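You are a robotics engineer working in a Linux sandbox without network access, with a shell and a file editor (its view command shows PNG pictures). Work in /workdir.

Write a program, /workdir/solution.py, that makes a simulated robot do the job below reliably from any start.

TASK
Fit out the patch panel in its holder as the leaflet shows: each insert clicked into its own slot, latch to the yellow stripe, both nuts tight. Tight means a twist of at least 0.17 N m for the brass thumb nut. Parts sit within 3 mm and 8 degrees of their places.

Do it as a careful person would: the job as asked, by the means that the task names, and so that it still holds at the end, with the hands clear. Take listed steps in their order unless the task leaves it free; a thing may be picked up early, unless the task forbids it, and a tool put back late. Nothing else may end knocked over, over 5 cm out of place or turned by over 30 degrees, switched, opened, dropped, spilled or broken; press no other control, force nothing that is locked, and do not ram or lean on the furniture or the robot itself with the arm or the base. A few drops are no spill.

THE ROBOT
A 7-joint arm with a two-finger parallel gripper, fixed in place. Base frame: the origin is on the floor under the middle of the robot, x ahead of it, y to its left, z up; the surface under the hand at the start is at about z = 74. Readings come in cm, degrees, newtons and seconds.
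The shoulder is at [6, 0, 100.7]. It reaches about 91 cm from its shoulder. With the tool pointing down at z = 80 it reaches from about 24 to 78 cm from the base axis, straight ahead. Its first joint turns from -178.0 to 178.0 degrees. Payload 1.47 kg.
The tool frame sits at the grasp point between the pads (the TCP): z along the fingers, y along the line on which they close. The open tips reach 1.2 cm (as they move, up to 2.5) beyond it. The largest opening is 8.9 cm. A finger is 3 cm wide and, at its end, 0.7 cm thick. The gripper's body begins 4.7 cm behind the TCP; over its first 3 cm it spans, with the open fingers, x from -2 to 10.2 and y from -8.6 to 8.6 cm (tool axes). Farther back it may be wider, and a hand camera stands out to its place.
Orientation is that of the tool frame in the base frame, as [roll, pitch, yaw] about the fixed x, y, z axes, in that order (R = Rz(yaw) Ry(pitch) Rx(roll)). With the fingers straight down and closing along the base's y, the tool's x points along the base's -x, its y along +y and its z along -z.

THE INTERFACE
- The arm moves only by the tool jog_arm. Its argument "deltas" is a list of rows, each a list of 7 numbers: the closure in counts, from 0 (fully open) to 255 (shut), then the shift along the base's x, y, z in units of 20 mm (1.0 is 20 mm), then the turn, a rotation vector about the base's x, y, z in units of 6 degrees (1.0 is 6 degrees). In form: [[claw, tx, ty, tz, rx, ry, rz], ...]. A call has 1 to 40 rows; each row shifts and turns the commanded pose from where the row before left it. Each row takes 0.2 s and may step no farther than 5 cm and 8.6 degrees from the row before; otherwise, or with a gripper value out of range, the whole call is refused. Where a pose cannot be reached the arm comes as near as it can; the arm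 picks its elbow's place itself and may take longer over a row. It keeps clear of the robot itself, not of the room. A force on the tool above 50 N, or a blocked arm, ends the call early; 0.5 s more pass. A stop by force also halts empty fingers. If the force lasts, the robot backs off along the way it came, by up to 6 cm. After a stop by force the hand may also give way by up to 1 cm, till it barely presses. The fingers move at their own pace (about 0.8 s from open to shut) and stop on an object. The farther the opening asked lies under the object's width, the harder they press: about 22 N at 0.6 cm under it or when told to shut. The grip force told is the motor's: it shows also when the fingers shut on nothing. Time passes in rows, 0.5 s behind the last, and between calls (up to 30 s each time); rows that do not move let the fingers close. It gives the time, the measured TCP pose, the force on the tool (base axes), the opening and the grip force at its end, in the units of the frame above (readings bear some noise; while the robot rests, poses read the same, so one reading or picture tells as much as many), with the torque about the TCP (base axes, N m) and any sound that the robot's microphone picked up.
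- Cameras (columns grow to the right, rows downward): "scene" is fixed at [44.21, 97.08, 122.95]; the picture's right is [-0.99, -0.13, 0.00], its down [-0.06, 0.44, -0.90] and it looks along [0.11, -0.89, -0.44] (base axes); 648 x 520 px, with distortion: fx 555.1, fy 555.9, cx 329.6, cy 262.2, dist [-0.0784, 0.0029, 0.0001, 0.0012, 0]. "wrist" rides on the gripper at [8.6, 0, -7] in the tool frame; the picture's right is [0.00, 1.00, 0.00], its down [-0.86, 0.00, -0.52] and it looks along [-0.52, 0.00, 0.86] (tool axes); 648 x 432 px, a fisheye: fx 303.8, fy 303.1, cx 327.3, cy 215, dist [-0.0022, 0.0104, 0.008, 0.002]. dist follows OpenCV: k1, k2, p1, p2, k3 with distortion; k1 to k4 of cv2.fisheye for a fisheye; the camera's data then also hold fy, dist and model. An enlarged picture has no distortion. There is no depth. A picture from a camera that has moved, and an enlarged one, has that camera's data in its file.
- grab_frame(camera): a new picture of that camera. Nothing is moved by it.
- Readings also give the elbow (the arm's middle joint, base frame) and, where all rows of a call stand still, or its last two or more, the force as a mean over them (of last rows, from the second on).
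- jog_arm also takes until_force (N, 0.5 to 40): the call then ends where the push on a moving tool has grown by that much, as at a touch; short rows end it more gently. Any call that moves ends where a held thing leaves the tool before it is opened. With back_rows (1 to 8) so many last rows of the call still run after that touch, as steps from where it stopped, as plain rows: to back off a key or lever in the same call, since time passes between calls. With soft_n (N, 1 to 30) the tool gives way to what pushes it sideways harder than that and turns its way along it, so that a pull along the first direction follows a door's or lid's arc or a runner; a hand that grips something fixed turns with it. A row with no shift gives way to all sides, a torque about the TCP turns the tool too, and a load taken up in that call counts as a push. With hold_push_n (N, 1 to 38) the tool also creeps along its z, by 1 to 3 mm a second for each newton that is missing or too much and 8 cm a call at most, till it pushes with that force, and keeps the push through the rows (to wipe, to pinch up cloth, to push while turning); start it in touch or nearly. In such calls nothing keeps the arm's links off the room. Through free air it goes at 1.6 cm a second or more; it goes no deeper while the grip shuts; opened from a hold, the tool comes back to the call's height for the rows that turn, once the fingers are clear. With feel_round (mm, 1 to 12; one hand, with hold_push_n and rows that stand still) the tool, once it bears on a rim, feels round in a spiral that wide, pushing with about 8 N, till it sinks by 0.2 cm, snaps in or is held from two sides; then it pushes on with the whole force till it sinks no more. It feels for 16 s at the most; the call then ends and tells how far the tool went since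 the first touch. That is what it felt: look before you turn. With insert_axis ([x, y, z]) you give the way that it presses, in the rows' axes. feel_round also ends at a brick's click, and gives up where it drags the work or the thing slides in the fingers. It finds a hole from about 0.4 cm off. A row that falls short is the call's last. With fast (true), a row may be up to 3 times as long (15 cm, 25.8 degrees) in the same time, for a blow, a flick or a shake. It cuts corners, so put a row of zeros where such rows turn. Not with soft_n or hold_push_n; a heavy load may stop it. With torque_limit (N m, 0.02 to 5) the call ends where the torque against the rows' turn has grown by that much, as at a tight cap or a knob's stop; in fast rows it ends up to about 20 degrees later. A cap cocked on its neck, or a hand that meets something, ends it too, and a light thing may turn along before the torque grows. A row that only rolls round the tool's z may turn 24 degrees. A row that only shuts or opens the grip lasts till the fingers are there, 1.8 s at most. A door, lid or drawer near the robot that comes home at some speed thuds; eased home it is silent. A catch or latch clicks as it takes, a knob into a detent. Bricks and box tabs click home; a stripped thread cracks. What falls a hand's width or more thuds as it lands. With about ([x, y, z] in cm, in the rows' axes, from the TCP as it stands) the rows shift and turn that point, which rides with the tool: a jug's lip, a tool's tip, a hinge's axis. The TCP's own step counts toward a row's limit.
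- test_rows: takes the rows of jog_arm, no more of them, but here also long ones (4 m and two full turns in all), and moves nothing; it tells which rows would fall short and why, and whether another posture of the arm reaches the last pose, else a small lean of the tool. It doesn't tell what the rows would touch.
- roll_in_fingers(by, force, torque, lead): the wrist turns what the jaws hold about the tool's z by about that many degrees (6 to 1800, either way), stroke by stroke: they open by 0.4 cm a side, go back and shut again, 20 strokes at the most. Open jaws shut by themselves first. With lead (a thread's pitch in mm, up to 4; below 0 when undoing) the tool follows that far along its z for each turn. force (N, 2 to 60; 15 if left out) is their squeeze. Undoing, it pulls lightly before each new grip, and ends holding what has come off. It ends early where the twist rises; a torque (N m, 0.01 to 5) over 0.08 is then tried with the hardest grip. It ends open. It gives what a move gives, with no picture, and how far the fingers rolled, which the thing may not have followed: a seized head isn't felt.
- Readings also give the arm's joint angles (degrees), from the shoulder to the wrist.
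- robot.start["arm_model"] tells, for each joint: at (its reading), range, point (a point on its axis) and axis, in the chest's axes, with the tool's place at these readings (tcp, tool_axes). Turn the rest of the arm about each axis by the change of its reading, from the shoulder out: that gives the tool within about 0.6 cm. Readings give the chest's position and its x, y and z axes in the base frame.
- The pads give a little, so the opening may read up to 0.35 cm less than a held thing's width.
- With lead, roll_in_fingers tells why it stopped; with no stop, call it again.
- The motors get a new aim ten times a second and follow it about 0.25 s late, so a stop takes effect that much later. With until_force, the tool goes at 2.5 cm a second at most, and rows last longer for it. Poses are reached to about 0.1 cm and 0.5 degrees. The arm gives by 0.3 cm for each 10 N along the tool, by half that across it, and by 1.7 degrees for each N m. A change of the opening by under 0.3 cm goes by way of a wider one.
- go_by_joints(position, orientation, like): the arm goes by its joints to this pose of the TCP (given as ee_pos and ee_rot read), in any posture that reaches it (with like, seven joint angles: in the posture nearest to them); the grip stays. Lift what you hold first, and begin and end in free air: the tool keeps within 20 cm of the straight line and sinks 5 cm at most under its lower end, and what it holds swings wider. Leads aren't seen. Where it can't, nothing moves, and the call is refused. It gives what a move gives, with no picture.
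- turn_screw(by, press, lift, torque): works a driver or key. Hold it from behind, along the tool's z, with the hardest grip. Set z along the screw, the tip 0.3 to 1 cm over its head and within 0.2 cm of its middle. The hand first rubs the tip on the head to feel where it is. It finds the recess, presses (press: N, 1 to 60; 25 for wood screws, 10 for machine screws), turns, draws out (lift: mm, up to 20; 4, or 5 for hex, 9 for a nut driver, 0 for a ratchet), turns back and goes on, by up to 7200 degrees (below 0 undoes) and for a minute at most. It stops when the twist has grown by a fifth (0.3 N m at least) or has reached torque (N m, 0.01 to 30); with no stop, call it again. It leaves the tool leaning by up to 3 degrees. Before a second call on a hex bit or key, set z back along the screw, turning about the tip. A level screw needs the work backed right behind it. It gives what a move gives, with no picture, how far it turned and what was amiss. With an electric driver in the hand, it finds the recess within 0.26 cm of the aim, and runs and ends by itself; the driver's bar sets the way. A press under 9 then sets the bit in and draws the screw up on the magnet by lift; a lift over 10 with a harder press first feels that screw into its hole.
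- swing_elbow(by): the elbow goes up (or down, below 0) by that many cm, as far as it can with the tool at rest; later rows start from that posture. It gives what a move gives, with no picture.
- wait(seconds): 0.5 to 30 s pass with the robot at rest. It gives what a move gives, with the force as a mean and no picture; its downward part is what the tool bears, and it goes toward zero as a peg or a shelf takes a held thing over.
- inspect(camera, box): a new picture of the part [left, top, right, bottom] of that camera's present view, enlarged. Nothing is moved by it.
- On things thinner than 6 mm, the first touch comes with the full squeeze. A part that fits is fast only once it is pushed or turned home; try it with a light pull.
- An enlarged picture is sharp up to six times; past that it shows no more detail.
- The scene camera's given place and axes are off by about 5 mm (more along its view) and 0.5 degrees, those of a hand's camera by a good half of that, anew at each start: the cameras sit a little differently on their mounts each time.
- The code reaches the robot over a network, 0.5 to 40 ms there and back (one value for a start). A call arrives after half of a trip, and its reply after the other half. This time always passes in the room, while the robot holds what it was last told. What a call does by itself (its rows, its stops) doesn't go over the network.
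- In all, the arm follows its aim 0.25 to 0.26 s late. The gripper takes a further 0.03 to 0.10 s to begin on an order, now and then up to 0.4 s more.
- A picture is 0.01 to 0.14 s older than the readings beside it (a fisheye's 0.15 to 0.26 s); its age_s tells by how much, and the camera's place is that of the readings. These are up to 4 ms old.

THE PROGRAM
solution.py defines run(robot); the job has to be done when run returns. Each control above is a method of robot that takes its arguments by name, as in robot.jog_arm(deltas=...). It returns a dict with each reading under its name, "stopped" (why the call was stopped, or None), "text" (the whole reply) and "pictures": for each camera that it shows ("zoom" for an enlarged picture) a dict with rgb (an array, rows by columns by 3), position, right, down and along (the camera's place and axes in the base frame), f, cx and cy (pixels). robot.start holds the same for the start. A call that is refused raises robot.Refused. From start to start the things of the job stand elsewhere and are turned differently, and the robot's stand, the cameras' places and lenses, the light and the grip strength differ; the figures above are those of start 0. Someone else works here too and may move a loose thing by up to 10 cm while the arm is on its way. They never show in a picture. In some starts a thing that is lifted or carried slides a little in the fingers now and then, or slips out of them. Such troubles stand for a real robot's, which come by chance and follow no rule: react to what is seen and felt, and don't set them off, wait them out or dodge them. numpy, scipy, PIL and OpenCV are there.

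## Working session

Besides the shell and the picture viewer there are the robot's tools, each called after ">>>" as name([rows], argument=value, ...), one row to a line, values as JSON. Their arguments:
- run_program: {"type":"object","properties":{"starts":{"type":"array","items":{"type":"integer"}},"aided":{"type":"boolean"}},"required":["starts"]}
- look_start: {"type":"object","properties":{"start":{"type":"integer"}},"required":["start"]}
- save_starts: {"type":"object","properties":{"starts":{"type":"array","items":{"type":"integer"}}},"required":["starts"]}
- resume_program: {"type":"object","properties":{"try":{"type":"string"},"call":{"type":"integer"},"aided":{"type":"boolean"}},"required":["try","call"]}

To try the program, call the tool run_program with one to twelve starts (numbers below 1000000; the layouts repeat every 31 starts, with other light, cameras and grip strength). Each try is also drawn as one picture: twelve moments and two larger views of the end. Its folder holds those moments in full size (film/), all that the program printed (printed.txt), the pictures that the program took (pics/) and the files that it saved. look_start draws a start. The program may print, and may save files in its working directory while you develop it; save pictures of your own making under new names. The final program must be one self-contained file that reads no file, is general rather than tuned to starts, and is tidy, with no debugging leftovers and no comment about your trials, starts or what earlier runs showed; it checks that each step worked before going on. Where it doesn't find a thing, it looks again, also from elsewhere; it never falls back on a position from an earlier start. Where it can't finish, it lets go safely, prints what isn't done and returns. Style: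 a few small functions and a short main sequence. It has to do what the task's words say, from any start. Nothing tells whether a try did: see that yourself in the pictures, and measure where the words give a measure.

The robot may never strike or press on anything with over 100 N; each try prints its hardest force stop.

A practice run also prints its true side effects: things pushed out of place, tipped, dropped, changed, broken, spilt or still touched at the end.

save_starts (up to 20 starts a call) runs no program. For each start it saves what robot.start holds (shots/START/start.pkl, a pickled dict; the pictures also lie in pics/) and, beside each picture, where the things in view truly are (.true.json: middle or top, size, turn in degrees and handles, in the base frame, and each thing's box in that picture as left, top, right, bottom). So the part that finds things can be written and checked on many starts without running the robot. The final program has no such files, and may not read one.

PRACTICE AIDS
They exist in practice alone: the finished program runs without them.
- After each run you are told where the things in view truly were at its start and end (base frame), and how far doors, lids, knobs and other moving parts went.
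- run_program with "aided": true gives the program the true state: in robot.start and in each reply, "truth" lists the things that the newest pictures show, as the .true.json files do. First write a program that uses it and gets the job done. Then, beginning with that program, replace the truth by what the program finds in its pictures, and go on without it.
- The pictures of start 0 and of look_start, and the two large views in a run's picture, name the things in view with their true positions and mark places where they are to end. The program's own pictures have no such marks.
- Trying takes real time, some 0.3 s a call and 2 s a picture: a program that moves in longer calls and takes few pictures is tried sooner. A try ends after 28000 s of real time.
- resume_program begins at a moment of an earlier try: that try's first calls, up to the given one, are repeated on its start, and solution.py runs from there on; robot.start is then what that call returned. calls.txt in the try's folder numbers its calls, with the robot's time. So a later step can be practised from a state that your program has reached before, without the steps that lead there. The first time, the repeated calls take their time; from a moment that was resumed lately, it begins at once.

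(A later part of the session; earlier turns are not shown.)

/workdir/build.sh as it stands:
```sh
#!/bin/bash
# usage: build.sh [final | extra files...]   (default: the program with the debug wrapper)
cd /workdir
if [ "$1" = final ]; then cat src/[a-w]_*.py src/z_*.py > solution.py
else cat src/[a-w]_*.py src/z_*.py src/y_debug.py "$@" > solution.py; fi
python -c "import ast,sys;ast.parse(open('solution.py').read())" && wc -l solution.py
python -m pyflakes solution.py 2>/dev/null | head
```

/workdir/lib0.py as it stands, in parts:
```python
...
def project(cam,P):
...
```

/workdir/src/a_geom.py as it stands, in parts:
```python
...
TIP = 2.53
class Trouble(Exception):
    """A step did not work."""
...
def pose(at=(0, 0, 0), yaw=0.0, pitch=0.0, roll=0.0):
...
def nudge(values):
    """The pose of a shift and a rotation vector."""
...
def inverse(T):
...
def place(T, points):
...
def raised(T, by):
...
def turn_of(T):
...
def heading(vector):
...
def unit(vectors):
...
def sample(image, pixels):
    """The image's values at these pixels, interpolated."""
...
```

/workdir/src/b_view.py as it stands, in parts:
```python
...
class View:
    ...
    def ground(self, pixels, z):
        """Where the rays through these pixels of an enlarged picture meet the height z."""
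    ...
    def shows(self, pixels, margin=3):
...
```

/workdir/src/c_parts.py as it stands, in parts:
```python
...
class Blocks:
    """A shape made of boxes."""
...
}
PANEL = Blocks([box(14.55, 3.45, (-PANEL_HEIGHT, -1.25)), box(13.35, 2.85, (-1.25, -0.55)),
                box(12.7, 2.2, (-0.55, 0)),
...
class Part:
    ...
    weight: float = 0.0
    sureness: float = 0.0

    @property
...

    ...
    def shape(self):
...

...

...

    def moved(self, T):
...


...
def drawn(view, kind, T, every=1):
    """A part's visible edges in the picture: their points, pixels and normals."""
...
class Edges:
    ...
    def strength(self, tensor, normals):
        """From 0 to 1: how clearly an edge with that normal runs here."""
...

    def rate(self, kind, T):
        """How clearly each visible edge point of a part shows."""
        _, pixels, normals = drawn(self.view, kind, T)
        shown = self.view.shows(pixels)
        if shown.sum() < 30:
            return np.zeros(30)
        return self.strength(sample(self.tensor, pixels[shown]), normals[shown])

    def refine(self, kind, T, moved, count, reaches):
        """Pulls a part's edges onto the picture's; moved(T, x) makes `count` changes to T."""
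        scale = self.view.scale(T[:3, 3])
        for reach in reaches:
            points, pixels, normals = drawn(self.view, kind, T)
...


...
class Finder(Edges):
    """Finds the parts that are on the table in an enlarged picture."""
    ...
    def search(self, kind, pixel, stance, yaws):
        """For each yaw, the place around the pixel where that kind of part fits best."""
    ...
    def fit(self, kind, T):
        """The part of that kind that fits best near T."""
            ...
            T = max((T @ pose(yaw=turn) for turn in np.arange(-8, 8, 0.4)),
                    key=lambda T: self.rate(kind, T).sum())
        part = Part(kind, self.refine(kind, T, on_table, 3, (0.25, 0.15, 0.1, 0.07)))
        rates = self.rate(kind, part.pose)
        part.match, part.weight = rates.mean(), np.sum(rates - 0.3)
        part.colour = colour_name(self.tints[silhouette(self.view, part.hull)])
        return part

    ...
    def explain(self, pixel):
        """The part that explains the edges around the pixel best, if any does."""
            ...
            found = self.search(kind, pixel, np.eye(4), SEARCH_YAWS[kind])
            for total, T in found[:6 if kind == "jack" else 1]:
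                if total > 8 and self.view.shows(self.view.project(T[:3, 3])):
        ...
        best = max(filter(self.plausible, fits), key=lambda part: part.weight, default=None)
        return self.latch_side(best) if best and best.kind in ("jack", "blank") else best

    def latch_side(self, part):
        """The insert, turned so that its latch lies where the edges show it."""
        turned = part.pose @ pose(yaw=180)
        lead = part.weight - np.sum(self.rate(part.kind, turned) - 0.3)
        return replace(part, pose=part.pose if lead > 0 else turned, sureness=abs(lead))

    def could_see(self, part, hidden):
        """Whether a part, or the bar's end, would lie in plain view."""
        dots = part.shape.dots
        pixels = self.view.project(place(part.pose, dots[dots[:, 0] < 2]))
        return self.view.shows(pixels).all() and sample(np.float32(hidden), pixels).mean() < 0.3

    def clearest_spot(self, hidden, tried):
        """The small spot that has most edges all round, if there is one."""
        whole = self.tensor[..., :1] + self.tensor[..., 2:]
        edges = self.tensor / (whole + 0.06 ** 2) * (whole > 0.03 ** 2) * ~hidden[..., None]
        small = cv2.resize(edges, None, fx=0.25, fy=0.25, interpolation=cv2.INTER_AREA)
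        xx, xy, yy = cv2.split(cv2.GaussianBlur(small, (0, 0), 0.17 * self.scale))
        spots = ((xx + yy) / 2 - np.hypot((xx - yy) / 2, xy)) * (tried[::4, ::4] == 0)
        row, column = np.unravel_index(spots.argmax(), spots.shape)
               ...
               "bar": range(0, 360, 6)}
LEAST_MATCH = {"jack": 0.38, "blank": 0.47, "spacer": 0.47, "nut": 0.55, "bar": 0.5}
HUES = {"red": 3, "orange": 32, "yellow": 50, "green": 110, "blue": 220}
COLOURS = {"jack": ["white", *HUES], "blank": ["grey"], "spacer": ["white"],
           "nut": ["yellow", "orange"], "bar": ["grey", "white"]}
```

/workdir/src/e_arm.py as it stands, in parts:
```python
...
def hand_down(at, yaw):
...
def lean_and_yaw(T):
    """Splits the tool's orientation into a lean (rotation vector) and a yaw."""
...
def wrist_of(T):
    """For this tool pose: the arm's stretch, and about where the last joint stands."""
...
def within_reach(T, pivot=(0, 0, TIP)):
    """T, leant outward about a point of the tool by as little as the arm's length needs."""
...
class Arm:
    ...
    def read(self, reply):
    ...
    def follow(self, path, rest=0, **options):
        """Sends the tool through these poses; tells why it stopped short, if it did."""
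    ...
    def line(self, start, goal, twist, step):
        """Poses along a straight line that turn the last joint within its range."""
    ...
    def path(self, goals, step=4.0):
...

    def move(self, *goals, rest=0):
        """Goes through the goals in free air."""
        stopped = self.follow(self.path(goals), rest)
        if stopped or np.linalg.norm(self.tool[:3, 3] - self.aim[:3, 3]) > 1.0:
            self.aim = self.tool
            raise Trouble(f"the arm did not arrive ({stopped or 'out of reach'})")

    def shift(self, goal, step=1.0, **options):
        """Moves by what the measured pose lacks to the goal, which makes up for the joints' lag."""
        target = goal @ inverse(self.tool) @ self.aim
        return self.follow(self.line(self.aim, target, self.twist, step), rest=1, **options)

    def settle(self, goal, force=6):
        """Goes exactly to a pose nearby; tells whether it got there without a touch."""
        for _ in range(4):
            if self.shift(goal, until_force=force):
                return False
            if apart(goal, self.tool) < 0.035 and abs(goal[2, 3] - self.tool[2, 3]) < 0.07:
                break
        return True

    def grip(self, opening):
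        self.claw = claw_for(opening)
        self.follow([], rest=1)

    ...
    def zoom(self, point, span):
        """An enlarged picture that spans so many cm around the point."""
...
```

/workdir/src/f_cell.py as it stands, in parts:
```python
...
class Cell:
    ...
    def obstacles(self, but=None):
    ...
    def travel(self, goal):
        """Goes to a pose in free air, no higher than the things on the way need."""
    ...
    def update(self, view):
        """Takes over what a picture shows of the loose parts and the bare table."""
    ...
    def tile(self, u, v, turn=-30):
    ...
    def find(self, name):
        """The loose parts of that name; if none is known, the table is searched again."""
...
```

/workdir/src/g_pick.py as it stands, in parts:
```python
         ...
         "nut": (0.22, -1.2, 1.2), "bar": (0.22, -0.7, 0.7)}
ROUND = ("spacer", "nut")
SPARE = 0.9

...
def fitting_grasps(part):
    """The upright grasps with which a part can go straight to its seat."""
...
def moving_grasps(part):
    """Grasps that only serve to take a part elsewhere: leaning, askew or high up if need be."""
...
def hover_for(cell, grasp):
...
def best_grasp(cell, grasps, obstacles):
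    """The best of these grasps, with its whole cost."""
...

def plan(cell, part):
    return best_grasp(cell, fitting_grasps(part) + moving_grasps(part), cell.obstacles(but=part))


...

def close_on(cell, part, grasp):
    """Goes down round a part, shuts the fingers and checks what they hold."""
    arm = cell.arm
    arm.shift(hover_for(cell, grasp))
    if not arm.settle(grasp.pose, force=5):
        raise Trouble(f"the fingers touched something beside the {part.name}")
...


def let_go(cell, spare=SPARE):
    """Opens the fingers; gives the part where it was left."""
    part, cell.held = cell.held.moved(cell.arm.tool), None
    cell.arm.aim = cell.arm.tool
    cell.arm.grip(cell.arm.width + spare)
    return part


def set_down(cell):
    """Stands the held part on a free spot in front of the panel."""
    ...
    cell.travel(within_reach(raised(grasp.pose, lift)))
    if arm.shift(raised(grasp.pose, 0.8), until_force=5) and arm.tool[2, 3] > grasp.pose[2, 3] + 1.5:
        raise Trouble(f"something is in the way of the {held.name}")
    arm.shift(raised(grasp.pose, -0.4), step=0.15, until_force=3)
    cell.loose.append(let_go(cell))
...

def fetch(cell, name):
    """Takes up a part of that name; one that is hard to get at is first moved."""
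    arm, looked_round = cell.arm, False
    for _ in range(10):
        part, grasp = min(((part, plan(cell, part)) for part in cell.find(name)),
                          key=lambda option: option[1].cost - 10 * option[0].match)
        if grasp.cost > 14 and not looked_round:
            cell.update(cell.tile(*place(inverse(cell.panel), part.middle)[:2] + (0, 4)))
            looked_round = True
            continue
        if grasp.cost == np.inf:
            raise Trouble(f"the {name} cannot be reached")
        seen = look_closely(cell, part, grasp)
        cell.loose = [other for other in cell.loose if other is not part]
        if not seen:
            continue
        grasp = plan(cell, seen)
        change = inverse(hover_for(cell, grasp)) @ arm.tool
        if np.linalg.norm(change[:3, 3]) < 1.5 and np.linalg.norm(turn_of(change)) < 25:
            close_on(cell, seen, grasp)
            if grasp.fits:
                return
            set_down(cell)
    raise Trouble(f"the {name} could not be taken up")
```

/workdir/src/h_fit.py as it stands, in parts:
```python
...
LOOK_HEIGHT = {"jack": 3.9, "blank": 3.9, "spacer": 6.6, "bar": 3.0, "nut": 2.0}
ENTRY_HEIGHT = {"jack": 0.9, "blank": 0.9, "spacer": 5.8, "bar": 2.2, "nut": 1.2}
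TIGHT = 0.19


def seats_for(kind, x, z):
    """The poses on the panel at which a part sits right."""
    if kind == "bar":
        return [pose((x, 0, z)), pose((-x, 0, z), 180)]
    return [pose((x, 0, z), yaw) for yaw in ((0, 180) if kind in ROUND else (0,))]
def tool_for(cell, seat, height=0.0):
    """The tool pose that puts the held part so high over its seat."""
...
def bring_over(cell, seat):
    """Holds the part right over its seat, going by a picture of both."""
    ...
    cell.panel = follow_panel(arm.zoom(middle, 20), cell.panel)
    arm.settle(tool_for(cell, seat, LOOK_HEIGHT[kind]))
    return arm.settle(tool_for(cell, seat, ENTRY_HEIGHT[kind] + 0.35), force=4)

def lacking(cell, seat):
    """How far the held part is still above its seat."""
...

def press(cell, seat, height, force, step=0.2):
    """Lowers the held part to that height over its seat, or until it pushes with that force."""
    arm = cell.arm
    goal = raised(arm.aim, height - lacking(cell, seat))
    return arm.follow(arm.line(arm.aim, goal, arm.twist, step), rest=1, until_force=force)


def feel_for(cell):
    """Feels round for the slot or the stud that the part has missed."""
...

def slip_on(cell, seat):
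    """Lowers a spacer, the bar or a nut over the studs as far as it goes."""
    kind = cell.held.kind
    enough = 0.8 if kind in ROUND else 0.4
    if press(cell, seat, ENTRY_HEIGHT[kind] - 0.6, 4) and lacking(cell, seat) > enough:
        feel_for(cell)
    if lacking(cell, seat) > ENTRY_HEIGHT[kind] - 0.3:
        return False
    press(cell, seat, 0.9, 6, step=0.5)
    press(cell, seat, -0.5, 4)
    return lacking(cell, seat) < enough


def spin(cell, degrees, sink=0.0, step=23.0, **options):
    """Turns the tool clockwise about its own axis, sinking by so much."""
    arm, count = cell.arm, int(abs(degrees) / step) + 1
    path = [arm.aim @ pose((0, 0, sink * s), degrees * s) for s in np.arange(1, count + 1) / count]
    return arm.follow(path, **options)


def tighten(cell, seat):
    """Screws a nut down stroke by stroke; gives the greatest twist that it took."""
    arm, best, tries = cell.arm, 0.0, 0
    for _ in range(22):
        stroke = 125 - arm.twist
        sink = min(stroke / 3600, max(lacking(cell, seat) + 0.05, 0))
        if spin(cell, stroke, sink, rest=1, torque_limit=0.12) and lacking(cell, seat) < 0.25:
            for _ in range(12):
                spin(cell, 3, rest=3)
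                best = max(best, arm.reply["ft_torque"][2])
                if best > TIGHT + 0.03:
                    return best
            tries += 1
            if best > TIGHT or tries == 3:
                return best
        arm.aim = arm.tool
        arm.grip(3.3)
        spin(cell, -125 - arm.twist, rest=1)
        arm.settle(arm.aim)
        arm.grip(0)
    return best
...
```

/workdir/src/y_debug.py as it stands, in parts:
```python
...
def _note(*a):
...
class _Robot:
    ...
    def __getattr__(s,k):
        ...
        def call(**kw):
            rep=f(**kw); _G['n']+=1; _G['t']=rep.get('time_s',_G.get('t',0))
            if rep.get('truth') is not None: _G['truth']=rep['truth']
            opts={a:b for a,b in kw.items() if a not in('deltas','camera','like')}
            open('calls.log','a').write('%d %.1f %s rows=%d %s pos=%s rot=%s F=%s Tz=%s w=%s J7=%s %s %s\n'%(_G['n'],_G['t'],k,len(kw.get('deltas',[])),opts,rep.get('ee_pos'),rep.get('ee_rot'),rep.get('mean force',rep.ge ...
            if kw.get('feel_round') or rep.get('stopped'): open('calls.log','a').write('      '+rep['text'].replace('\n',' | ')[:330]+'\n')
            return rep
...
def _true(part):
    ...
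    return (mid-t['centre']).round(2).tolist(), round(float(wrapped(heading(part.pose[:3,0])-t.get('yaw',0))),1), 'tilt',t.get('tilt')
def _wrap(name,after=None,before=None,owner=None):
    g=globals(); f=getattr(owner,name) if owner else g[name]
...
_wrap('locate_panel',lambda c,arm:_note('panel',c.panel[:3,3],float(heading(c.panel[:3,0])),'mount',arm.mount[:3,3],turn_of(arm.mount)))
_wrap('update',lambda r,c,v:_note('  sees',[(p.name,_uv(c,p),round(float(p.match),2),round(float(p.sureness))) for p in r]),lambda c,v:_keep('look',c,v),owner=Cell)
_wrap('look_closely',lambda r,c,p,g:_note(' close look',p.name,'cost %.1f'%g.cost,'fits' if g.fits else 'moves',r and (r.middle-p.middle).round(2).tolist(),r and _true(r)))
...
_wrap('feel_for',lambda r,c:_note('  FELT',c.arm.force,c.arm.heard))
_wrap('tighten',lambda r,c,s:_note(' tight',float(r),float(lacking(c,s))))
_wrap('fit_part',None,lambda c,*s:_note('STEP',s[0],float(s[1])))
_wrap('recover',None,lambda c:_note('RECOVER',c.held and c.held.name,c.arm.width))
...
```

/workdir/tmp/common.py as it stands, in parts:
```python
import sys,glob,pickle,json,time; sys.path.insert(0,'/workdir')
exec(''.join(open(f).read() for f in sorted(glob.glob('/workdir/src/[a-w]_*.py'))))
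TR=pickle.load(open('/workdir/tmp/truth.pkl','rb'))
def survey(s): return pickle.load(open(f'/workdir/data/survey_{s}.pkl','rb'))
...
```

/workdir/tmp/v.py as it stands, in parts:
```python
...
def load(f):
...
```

```bash
cd /workdir && python - <<'EOF'
def sub(p,a,b):
    s=open(p).read(); assert s.count(a)==1,(p,a,s.count(a)); open(p,'w').write(s.replace(a,b))
def between(p,a,b,new):
    s=open(p).read(); i=s.index(a); j=s.index(b,i) if b else len(s); open(p,'w').write(s[:i]+new+s[j:])
between('src/e_arm.py',"    def move(self","    def grip(self",'''    def move(self, *goals, rest=0):
        """Goes through the goals in free air."""
        stopped = self.follow(self.path(goals), rest)
        if stopped or np.linalg.norm(self.tool[:3, 3] - self.aim[:3, 3]) > 1.0:
            self.aim = self.tool
            raise Trouble(f"the arm did not arrive ({stopped or 'out of reach'})")

    def shift(self, goal, force, step=1.0):
        """Goes slowly to a pose nearby; tells whether a touch of that force stopped it."""
        return self.follow(self.line(self.aim, goal, self.twist, step), rest=1, until_force=force)

    def settle(self, goal, force=6):
        """Goes exactly to a pose nearby; tells whether it got there without a touch."""
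        for _ in range(4):
            if self.shift(goal, force):
                return False
            miss = inverse(goal) @ self.tool
            off = place(miss, (0, 0, TIP + 1)) - (0, 0, TIP + 1)
            if np.hypot(*off[:2]) < 0.06 and abs(off[2]) < 0.1:
                break
            self.aim = goal @ nudge(0.7 * np.r_[miss[:3, 3], turn_of(miss)])
        return True

''')
between('src/c_parts.py',"    def latch_side","    def could_see",'''    def latch_side(self, part):
        """The insert, turned so that its latch lies where a view from the side shows it."""
        def outer_edge(T):
            points, pixels, normals = drawn(self.view, part.kind, T)
            outer = points[:, 1] > 1.2
            outward = unit(np.diff(self.view.project(place(T, [(0, 1, 1), (0, 1.2, 1)])), axis=0))
            shifts = np.linspace(-0.04, 0.05, 7)[:, None, None] * self.scale * outward
            tensor = sample(self.tensor, pixels[outer] + shifts)
            across, whole = self.across(tensor, normals[outer]), tensor[..., 0] + tensor[..., 2]
            return np.max(np.mean(abs(across) ** 2.5 / (whole + 1e-9) ** 2, axis=1)) + 0.01

        eye = unit(place(inverse(part.pose), self.view.eye))
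        if abs(eye[1]) > 0.08:
            return part
        turned = part.pose @ pose(yaw=180)
        lead = outer_edge(part.pose) / outer_edge(turned)
        return replace(part, pose=part.pose if lead > 1 else turned, sure=max(lead, 1 / lead) > 1.5)

''')
sub('src/c_parts.py',"    sureness: float = 0.0\n","    sure: bool = False\n")
EOF
cat > tmp/l3.py <<'EOF'
exec(open('/workdir/tmp/v.py').read())
for f in sys.argv[1:] or pickle.load(open('tmp/close.pkl','rb')):
    d=load(f); v=d['view']; c=v.ground(np.divide(v.rgb.shape[1::-1],2),75.5)
    p=[p for p in true_parts(d) if p.kind in('jack','blank') and np.linalg.norm(p.middle-c)<1.5][0]
    F=Finder(v,d['panel'][2,3]-2.2,d['tint']); q=F.explain(v.project(p.middle))
    if q is None or q.kind!=p.kind: print(f,p.name,'MISSED',q and q.name); continue
    eye=unit(place(inverse(q.pose),v.eye))[1]
    ok=(inverse(q.pose)@p.pose)[0,0]>0
    if not(ok and q.sure): print(f,p.name,round(eye,2),ok,q.sure)
EOF
OMP_NUM_THREADS=1 python tmp/l3.py; ls -la tmp/finds.pkl && python tmp/f4.py
```

```text
data/r15/s1_v0032_look.pkl red jack -0.21 True False
data/r15/s1_v0087_look.pkl blue jack -0.12 True False
data/r15/s1_v0143_look.pkl white jack 0.7 True False
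data/r15/s1_v0146_look.pkl white jack -0.21 True False
data/r15/s1_v0224_look.pkl blank MISSED None
data/r15/s23_v0205_look.pkl green jack -0.52 False False
data/r15/s2_v0192_look.pkl green jack 0.13 False False
data/r15/s8_v0071_look.pkl blue jack 0.58 False False
data/r15/s8_v0209_look.pkl green jack 0.28 True False
-rw-r--r-- 1 agent agent 20609935 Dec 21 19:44 tmp/finds.pkl
white jack True 25 match [0.41 0.42 0.55 0.66 0.7 ] weak [0.37 0.39 0.51 0.66 0.69] ring [0.89 0.89 1.   1.   1.  ] inside [0.67 0.77 0.88 0.96 0.97]
white jack False 27 match [0.38 0.39 0.48 0.56 0.57] weak [0.   0.02 0.08 0.16 0.25] ring [0.46 0.47 0.65 1.   1.  ] inside [0.5  0.52 0.65 0.94 0.97]
jack True 132 match [0.42 0.45 0.54 0.7  0.72] weak [0.36 0.43 0.53 0.66 0.75] ring [0.55 0.81 1.   1.   1.  ] inside [0.82 0.93 0.99 1.   1.  ]
jack False 3 match [0.46 0.46 0.5  0.51 0.51] weak [0.2  0.2  0.23 0.39 0.41] ring [0.62 0.64 0.83 0.88 0.88] inside [0.52 0.55 0.75 0.91 0.92]
blank True 55 match [0.48 0.51 0.63 0.7  0.7 ] weak [0.4  0.46 0.57 0.66 0.68] ring [0.87 0.97 1.   1.   1.  ] inside [0.   0.   0.   0.31 0.5 ]
blank False 6 match [0.47 0.47 0.49 0.55 0.56] weak [0.01 0.03 0.14 0.42 0.46] ring [0.42 0.48 0.79 1.   1.  ] inside [0.   0.04 0.31 0.41 0.43]
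spacer True 55 match [0.58 0.58 0.69 0.83 0.86] weak [0.45 0.48 0.64 0.8  0.85] ring [0.79 0.92 1.   1.   1.  ] inside [0.6  0.83 0.9  0.96 0.99]
spacer False 1 match [0.53 0.53 0.53 0.53 0.53] weak [0.28 0.28 0.28 0.28 0.28] ring [0.92 0.92 0.92 0.92 0.92] inside [0.86 0.86 0.86 0.86 0.86]
nut True 59 match [0.65 0.69 0.76 0.86 0.89] weak [0.62 0.65 0.74 0.85 0.88] ring [0.76 0.97 1.   1.   1.  ] inside [0.9  0.91 0.95 1.   1.  ]
bar True 53 match [0.56 0.71 0.89 0.96 0.97] weak [0.47 0.52 0.66 0.85 0.86] ring [0.93 0.96 1.   1.   1.  ] inside [0.   0.   0.   0.43 0.56]
bar False 1 match [0.69 0.69 0.69 0.69 0.69] weak [0.18 0.18 0.18 0.18 0.18] ring [1. 1. 1. 1. 1.] inside [0. 0. 0. 0. 0.]
```

View /workdir/tmp/o.png

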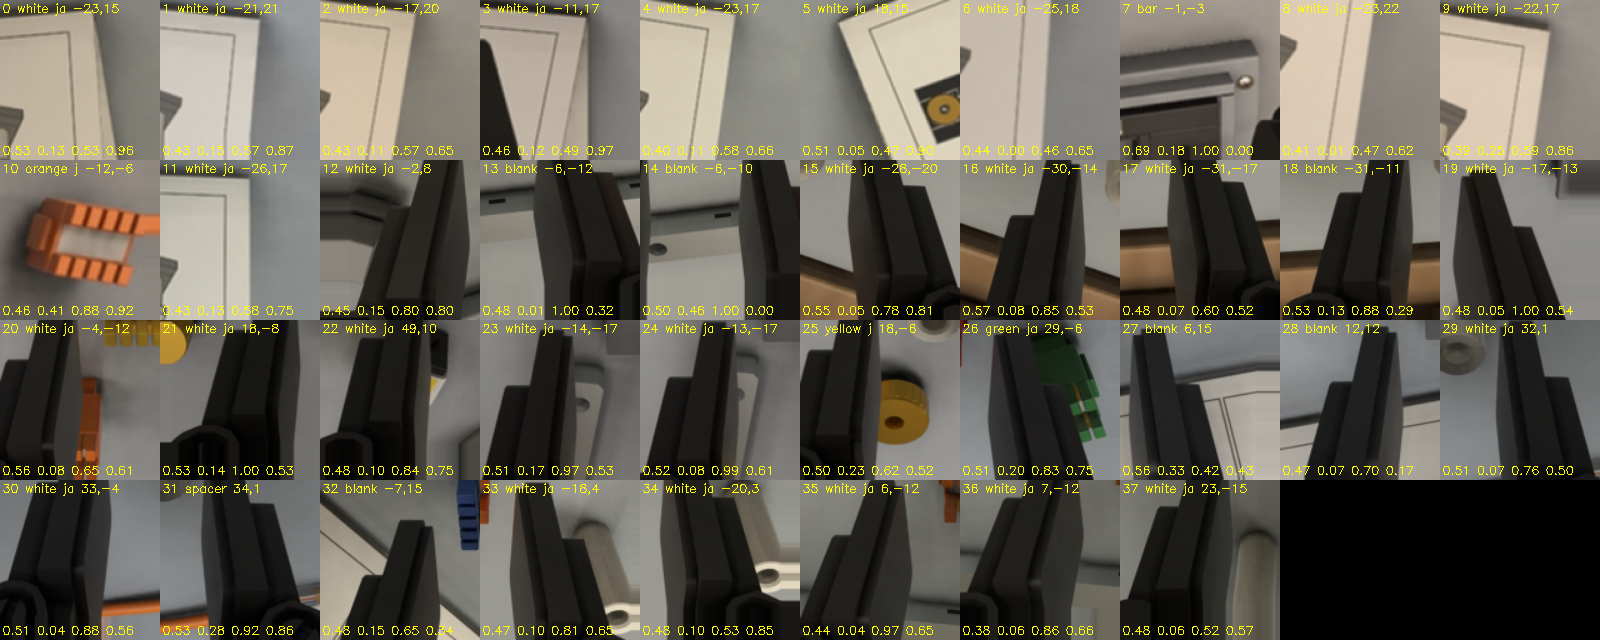

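```bash
cd /workdir; cat > tmp/l4.py <<'EOF'
exec(open('/workdir/tmp/v.py').read())
d=load('data/r15/s1_v0224_look.pkl'); v=d['view']; c=v.ground(np.divide(v.rgb.shape[1::-1],2),75.5)
p=[p for p in true_parts(d) if p.kind in('jack','blank') and np.linalg.norm(p.middle-c)<1.5][0]
F=Finder(v,d['panel'][2,3]-2.2,d['tint'])
for tot,T in F.search('blank',v.project(p.middle),np.eye(4),range(0,180,6))[:8]:
    q=F.fit('blank',T); E=inverse(p.pose)@T; E2=inverse(p.pose)@q.pose
    print(round(tot,1),E[:2,3].round(2),round(heading(E[:3,0])),'->',E2[:2,3].round(2),round(heading(E2[:3,0]),1),round(q.match,2),round(q.weight),q.colour)
q=F.fit('blank',raised(p.pose,.07)); print(q.match,q.colour)
EOF
OMP_NUM_THREADS=1 python tmp/l4.py
```

```text
52.6 [-0.01  0.02] 179 -> [-0.01  0.03] -179.5 0.59 54 white
45.9 [-0.   -0.07] 173 -> [-0.   -0.02] 180.0 0.63 67 grey
45.7 [-0.01  0.02] -175 -> [-0.01  0.06] -178.9 0.61 58 grey
41.0 [0.1  0.14] -169 -> [-0.01  0.08] -178.8 0.61 58 white
36.0 [-0.01  0.02] 167 -> [-0.01  0.07] -179.1 0.62 59 white
33.4 [-0.01  0.13] 89 -> [-0.04  0.19] 85.7 0.35 12 grey
32.0 [0.09 0.25] -163 -> [0.01 0.11] -173.5 0.55 46 grey
31.5 [-0.01  0.13] 83 -> [-0.03  0.19] 83.7 0.34 11 grey
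0.5995738085948918 grey
```

```bash
cd /workdir && cat > tmp/ed.py <<'EOF'
def sub(p,a,b):
    p='/workdir/src/'+p; s=open(p).read(); assert s.count(a)==1,(p,a,s.count(a)); open(p,'w').write(s.replace(a,b))
def between(p,a,b,new):
    p='/workdir/src/'+p; s=open(p).read(); i=s.index(a); j=s.index(b,i) if b else len(s); open(p,'w').write(s[:i]+new+s[j:])
EOF
python - <<'EOF'
exec(open('tmp/ed.py').read())
between('c_parts.py',"    def rate(self","    def refine",'''    def rate(self, kind, T):
        """How much of a part's edges shows, and their share in the direction that shows worst."""
        _, pixels, normals = drawn(self.view, kind, T)
        shown = self.view.shows(pixels)
        if shown.sum() < 30:
            return 0.0, 0.0
        pixels, normals = pixels[shown], normals[shown]
        rates = self.strength(sample(self.tensor, pixels), normals)
        shares = np.linalg.solve(normals.T @ normals + np.eye(2), normals.T * rates @ normals)
        return np.sum(rates - 0.3), np.linalg.eigvals(shares).real.min()

''')
sub('c_parts.py',"key=lambda T: self.rate(kind, T).sum())","key=lambda T: self.rate(kind, T))")
sub('c_parts.py','''        rates = self.rate(kind, part.pose)
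        part.match, part.weight = rates.mean(), np.sum(rates - 0.3)
''','''        part.weight, part.match = self.rate(kind, part.pose)
''')
sub('c_parts.py','LEAST_MATCH = {"jack": 0.38, "blank": 0.47, "spacer": 0.47, "nut": 0.55, "bar": 0.5}','LEAST_MATCH = {"jack": 0.33, "blank": 0.41, "spacer": 0.4, "nut": 0.5, "bar": 0.4}')
sub('c_parts.py','"blank": ["grey"],','"blank": ["grey", "white"],')
sub('c_parts.py','found[:6 if kind == "jack" else 1]','found[:{"jack": 6, "blank": 3}.get(kind, 1)]')

sub('g_pick.py','''    arm.shift(hover_for(cell, grasp))
    if not arm.settle(grasp.pose, force=5):''','''    if not (arm.settle(raised(hover_for(cell, grasp), -0.4)) and arm.settle(grasp.pose, force=5)):''')
between('g_pick.py',"def let_go","def set_down",'''def let_go(cell, spare=SPARE):
    """Stops pressing and opens the fingers; gives the part where it was left."""
    arm = cell.arm
    part, cell.held = cell.held.moved(arm.tool), None
    arm.grip(arm.width + spare)
    return part


''')
sub('g_pick.py','''Stops pressing and opens''','Opens')
sub('g_pick.py','''    if arm.shift(raised(grasp.pose, 0.8), until_force=5) and''','''    if arm.shift(raised(grasp.pose, 0.8), 5) and''')
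sub('g_pick.py','''arm.shift(raised(grasp.pose, -0.4), step=0.15, until_force=3)''','''arm.shift(raised(grasp.pose, -0.6), 3, step=0.15)''')
between('g_pick.py',"def fetch",None,'''def fetch(cell, name):
    """Takes up a part of that name; one that is hard to get at is first moved."""
    arm, looked_round, doubts = cell.arm, False, 0
    part = None
    for _ in range(14):
        if not part:
            part = min(cell.find(name), key=lambda part: plan(cell, part).cost - 10 * part.match)
            grasp = plan(cell, part)
        if grasp.cost > 14 and not looked_round:
            cell.update(cell.tile(*place(inverse(cell.panel), part.middle)[:2] + (0, 4)))
            part, looked_round = None, True
            continue
        if grasp.cost == np.inf:
            raise Trouble(f"the {name} cannot be reached")
        part = look_closely(cell, part, grasp)
        if not part:
            continue
        grasp = plan(cell, part, rather=grasp)
        change = inverse(hover_for(cell, grasp)) @ arm.tool
        if np.linalg.norm(change[:3, 3]) > 1.5 or np.linalg.norm(turn_of(change)) > 25:
            continue
        if grasp.fits and part.kind in INSERT and not part.sure and doubts < 3:
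            doubts += 1
            continue
        close_on(cell, part, grasp)
        if grasp.fits:
            return
        set_down(cell)
        part = None
    raise Trouble(f"the {name} could not be taken up")


''')
between('g_pick.py',"def plan","def close_on",'''def plan(cell, part, rather=None):
    """The best grasp of a part; one like the grasp `rather` is preferred."""
    grasps = fitting_grasps(part) + moving_grasps(part)
    for grasp in grasps if rather else ():
        grasp.cost += 2 * (np.linalg.norm(turn_of(inverse(rather.pose) @ grasp.pose)) > 20)
    return best_grasp(cell, grasps, cell.obstacles(but=part))


def look_closely(cell, part, grasp):
    """Hovers over a part and sees it anew; gives None if it is no longer there."""
    cell.arm.grip(grasp.opening)
    cell.travel(hover_for(cell, grasp))
    if part.kind == "bar":
        view = cell.arm.zoom(place(cell.arm.tool, (5, 0, 6)), 24)
    else:
        view = cell.arm.zoom(part.middle, 10)
    seen = [new for new in cell.update(view) if new.name == part.name]
    cell.loose = [other for other in cell.loose if other is not part]
    return min(seen, key=lambda new: np.linalg.norm(new.middle - part.middle), default=None)


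''')
sub('g_pick.py','ROUND = ("spacer", "nut")\n','')
sub('c_parts.py','PANEL = Blocks(','INSERT, ROUND = ("jack", "blank"), ("spacer", "nut")\nPANEL = Blocks(')
sub('c_parts.py','best.kind in ("jack", "blank")','best.kind in INSERT')

sub('h_fit.py','TIGHT = 0.19\n','')
sub('h_fit.py','''    arm.settle(tool_for(cell, seat, LOOK_HEIGHT[kind]))
    return arm.settle(tool_for(cell, seat, ENTRY_HEIGHT[kind] + 0.35), force=4)''','''    entry = ENTRY_HEIGHT[kind] + 0.35
    return all(arm.settle(tool_for(cell, seat, height), force=4)
               for height in ((LOOK_HEIGHT[kind] + entry) / 2, entry))''')
between('h_fit.py',"def press","def feel_for",'''def press(cell, seat, height, force, step=0.2):
    """Lowers the held part to that height over its seat, or until it pushes with that force."""
    return cell.arm.shift(raised(cell.arm.aim, min(height - lacking(cell, seat), 0)), force, step)


''')
between('h_fit.py',"def slip_on",None,'''def slip_on(cell, seat):
    """Lowers a spacer, the bar or a nut over the studs as far as it goes."""
    kind = cell.held.kind
    entry = ENTRY_HEIGHT[kind]
    if press(cell, seat, entry - 0.6, 4) and lacking(cell, seat) > entry - 0.35:
        feel_for(cell)
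    if lacking(cell, seat) > entry - 0.3:
        return False
    if kind == "spacer":
        press(cell, seat, 1.0, 6, step=0.5)
    press(cell, seat, -0.6, 4)
    return kind == "nut" or lacking(cell, seat) < 0.4


def spin(arm, degrees, step=23.0, sink=0.0, **options):
    """Turns the tool clockwise about its own axis; tells whether it was stopped."""
    count = int(abs(degrees) / step) + 1
    path = [arm.aim @ pose((0, 0, sink * s), degrees * s) for s in np.arange(1, count + 1) / count]
    return arm.follow(path, rest=1, **options)


def regrip(cell, seat):
    """Lets go of the nut on its stud, turns back and grips it anew."""
    arm = cell.arm
    arm.grip(3.3)
    spin(arm, -STROKE / 2 - arm.twist)
    at = place(cell.panel @ seat, (0, 0, TIP + 0.4))
    arm.settle(within_reach(hand_down(at, lean_and_yaw(arm.aim)[1])))
    arm.grip(0)
    if abs(arm.width - 2.35) > 0.3:
        cell.held = None
        raise Trouble("the nut is not on its stud")


def tighten(cell, seat):
    """Screws a nut down in quick strokes; a slow one then has to meet the full twist."""
    arm, twists = cell.arm, [0.24, 0.23, 0.22, 0.21, 0.2, 0.2]
    for _ in range(22):
        stroke = max(STROKE / 2 - arm.twist, 20)
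        snug = spin(arm, stroke, sink=stroke / 2200, torque_limit=0.12)
        regrip(cell, seat)
        if snug and spin(arm, 70, step=3, sink=0.03, torque_limit=twists.pop(0)):
            return True
        if not twists:
            break
        if snug:
            regrip(cell, seat)
    return False


def fit_part(cell, name, x, z):
    arm = cell.arm
    fetch(cell, name)
    kind = cell.held.kind
    seat = min(seats_for(kind, x, z), key=lambda seat: abs(
        wrist_of(tool_for(cell, seat))[1] - (-180 if kind == "nut" else arm.twist)))
    for _ in range(3):
        if bring_over(cell, seat) and (click_in if kind in INSERT else slip_on)(cell, seat):
            break
    else:
        raise Trouble(f"the {name} did not go onto its seat")
    tight = kind != "nut" or tighten(cell, seat)
    part = let_go(cell, 0.6)
    cell.fitted.append(replace(part, pose=cell.panel @ seat))
    arm.move(within_reach(raised(arm.tool, LOOK_HEIGHT[kind] - 1)))
    if not tight:
        print("A nut did not take the full twist.")


''')
sub('h_fit.py','\n\n\ndef seats_for','\nSTROKE = 250\n\n\ndef seats_for')
sub('z_main.py','    arm.aim = arm.tool\n','')
sub('y_debug.py',"round(float(p.sureness))","int(p.sure)")
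sub('y_debug.py',"_note(' tight',float(r),","_note(' tight',r,")
sub('y_debug.py',"rep.get('heard',''),rep.get('stopped') or ''))","rep.get('heard',''),rep.get('stopped') or ''))\n            _held(rep)")
sub('y_debug.py',"def _wrap(","""def _held(rep):
    c=_G.get('cell')
    if c and c.held and 'ee_rot' in rep and rep.get('truth'):
        T=pose(rep['ee_pos'],*rep['ee_rot'][::-1]); p=c.held.moved(T); r=_true(p)
        if r: open('calls.log','a').write('         held %s true-belief(tool)=%s yaw %s %s\\n'%(p.name,(-np.array(r[0])@T[:3,:3]).round(2).tolist(),r[1],r[3]))
def _wrap(""")
sub('y_debug.py',"_wrap('fit_part',None,lambda c,*s:_note('STEP',s[0],float(s[1])))","_wrap('fit_part',None,lambda c,*s:(_G.update(cell=c),_note('STEP',s[0],float(s[1]))))")
EOF
python - <<'EOF'
import pickle
d=pickle.load(open('/workdir/data/r15/s1_v0314_held.pkl','rb'))
for t in d['truth'][:30]: print({k:(v.round(2).tolist() if hasattr(v,'round') else v) for k,v in t.items()})
EOF
sed -n 55,75p src/h_fit.py; ./build.sh
```

```text
{'name': 'cable bar', 'centre': [72.4, 10.9, 83.3], 'size': [24.6, 1.4, 1.0], 'yaw': 90.0, 'tilt': 1, 'foot_top_z': [82.7, 83.9]}
{'name': 'long spacer', 'centre': [72.5, -0.2, 78.0], 'size': [1.4, 1.4, 3.6], 'yaw': -148.0, 'tilt': 0, 'foot_top_z': [76.2, 79.8]}
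{'name': 'long spacer', 'centre': [72.4, 22.4, 78.0], 'size': [1.4, 1.4, 3.6], 'yaw': -96.0, 'tilt': 0, 'foot_top_z': [76.2, 79.8]}
{'name': 'blue keystone jack', 'centre': [72.5, 19.8, 77.0], 'size': [1.7, 2.3, 3.3], 'yaw': -90.0, 'tilt': 0, 'foot_top_z': [75.3, 78.6]}
{'name': 'yellow keystone jack', 'centre': [72.6, 17.3, 77.0], 'size': [1.7, 2.3, 3.3], 'yaw': -90.0, 'tilt': 0, 'foot_top_z': [75.3, 78.6]}
{'name': 'blank insert', 'centre': [72.6, 4.8, 76.6], 'size': [1.7, 2.3, 2.5], 'yaw': -90.0, 'tilt': 0, 'foot_top_z': [75.3, 77.8]}
{'name': 'red keystone jack', 'centre': [72.6, 12.3, 77.0], 'size': [1.7, 2.3, 3.3], 'yaw': -90.0, 'tilt': 0, 'foot_top_z': [75.3, 78.6]}
{'name': 'green keystone jack', 'centre': [72.6, 9.8, 77.0], 'size': [1.7, 2.3, 3.3], 'yaw': -90.0, 'tilt': 0, 'foot_top_z': [75.3, 78.6]}
{'name': 'white keystone jack', 'centre': [72.6, 7.3, 77.0], 'size': [1.7, 2.3, 3.3], 'yaw': -90.0, 'tilt': 0, 'foot_top_z': [75.3, 78.6]}
{'name': 'blank insert', 'centre': [72.6, 14.8, 76.6], 'size': [1.7, 2.3, 2.5], 'yaw': -90.0, 'tilt': 0, 'foot_top_z': [75.3, 77.8]}
{'name': 'orange keystone jack', 'centre': [72.6, 2.3, 77.0], 'size': [1.7, 2.3, 3.3], 'yaw': -89.0, 'tilt': 0, 'foot_top_z': [75.3, 78.6]}
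{'name': 'brass thumb nut', 'centre': [66.5, 32.5, 74.7], 'size': [2.4, 2.4, 1.4], 'yaw': -169.0, 'tilt': 0, 'foot_top_z': [74.0, 75.4]}
{'name': 'brass thumb nut', 'centre': [82.0, -6.3, 74.7], 'size': [2.4, 2.4, 1.4], 'yaw': 70.0, 'tilt': 0, 'foot_top_z': [74.0, 75.4]}
{'name': 'patch panel', 'centre': [72.5, 11.1, 78.6], 'size': [25.4, 4.4, 6.8], 'yaw': -90.0, 'tilt': 0, 'foot_top_z': [75.2, 82.0]}
{'name': 'patch panel leaflet', 'centre': [96.8, 14.3, 87.3], 'size': [42.0, 19.3, 26.5], 'yaw': -87.0, 'tilt': 0, 'foot_top_z': [74.0, 100.5]}
{'name': 'first orange patch plug latch', 'centre': [75.5, -27.7, 75.0], 'handles': [[74.6, -27.7, 75.2]], 'moves': 'turns', 'axis': [0.0, -1.0, 0.0], 'pivot': [76.3, -27.7, 74.8], 'now': -0.0, 'shut_open': [0.0, 8.0]}
    return cell.arm.shift(raised(cell.arm.aim, min(height - lacking(cell, seat), 0)), force, step)


def feel_for(cell):
    """Feels round for the slot or the stud that the part has missed."""
    cell.arm.follow([], rest=3, hold_push_n=8, feel_round=3, insert_axis=[0, 0, -1])
    cell.arm.aim = cell.arm.tool


def click_in(cell, seat):
    arm = cell.arm
    arm.heard = ""
    press(cell, seat, -0.7, 12)
    if "snap" not in arm.heard and lacking(cell, seat) < 1.3:
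        feel_for(cell)
        if "snap" not in arm.heard and lacking(cell, seat) < 0.5:
            press(cell, seat, -0.9, 12)
    return "snap" in arm.heard


def slip_on(cell, seat):
1376 solution.py
```

```bash
cd /workdir && python - <<'EOF'
exec(open('tmp/ed.py').read())
sub('y_debug.py',"            rep=f(**kw);","            if _time.time()-_G['t0']>4500 or _G['n']>1100: raise RuntimeError('dev time limit')\n            rep=f(**kw);")
EOF
./build.sh; df -h /workdir | tail -1; du -sh runs data
```

```text
1377 solution.py
/dev/vda        252G  2.8G   79G   4% /
873M	runs
405M	data
```

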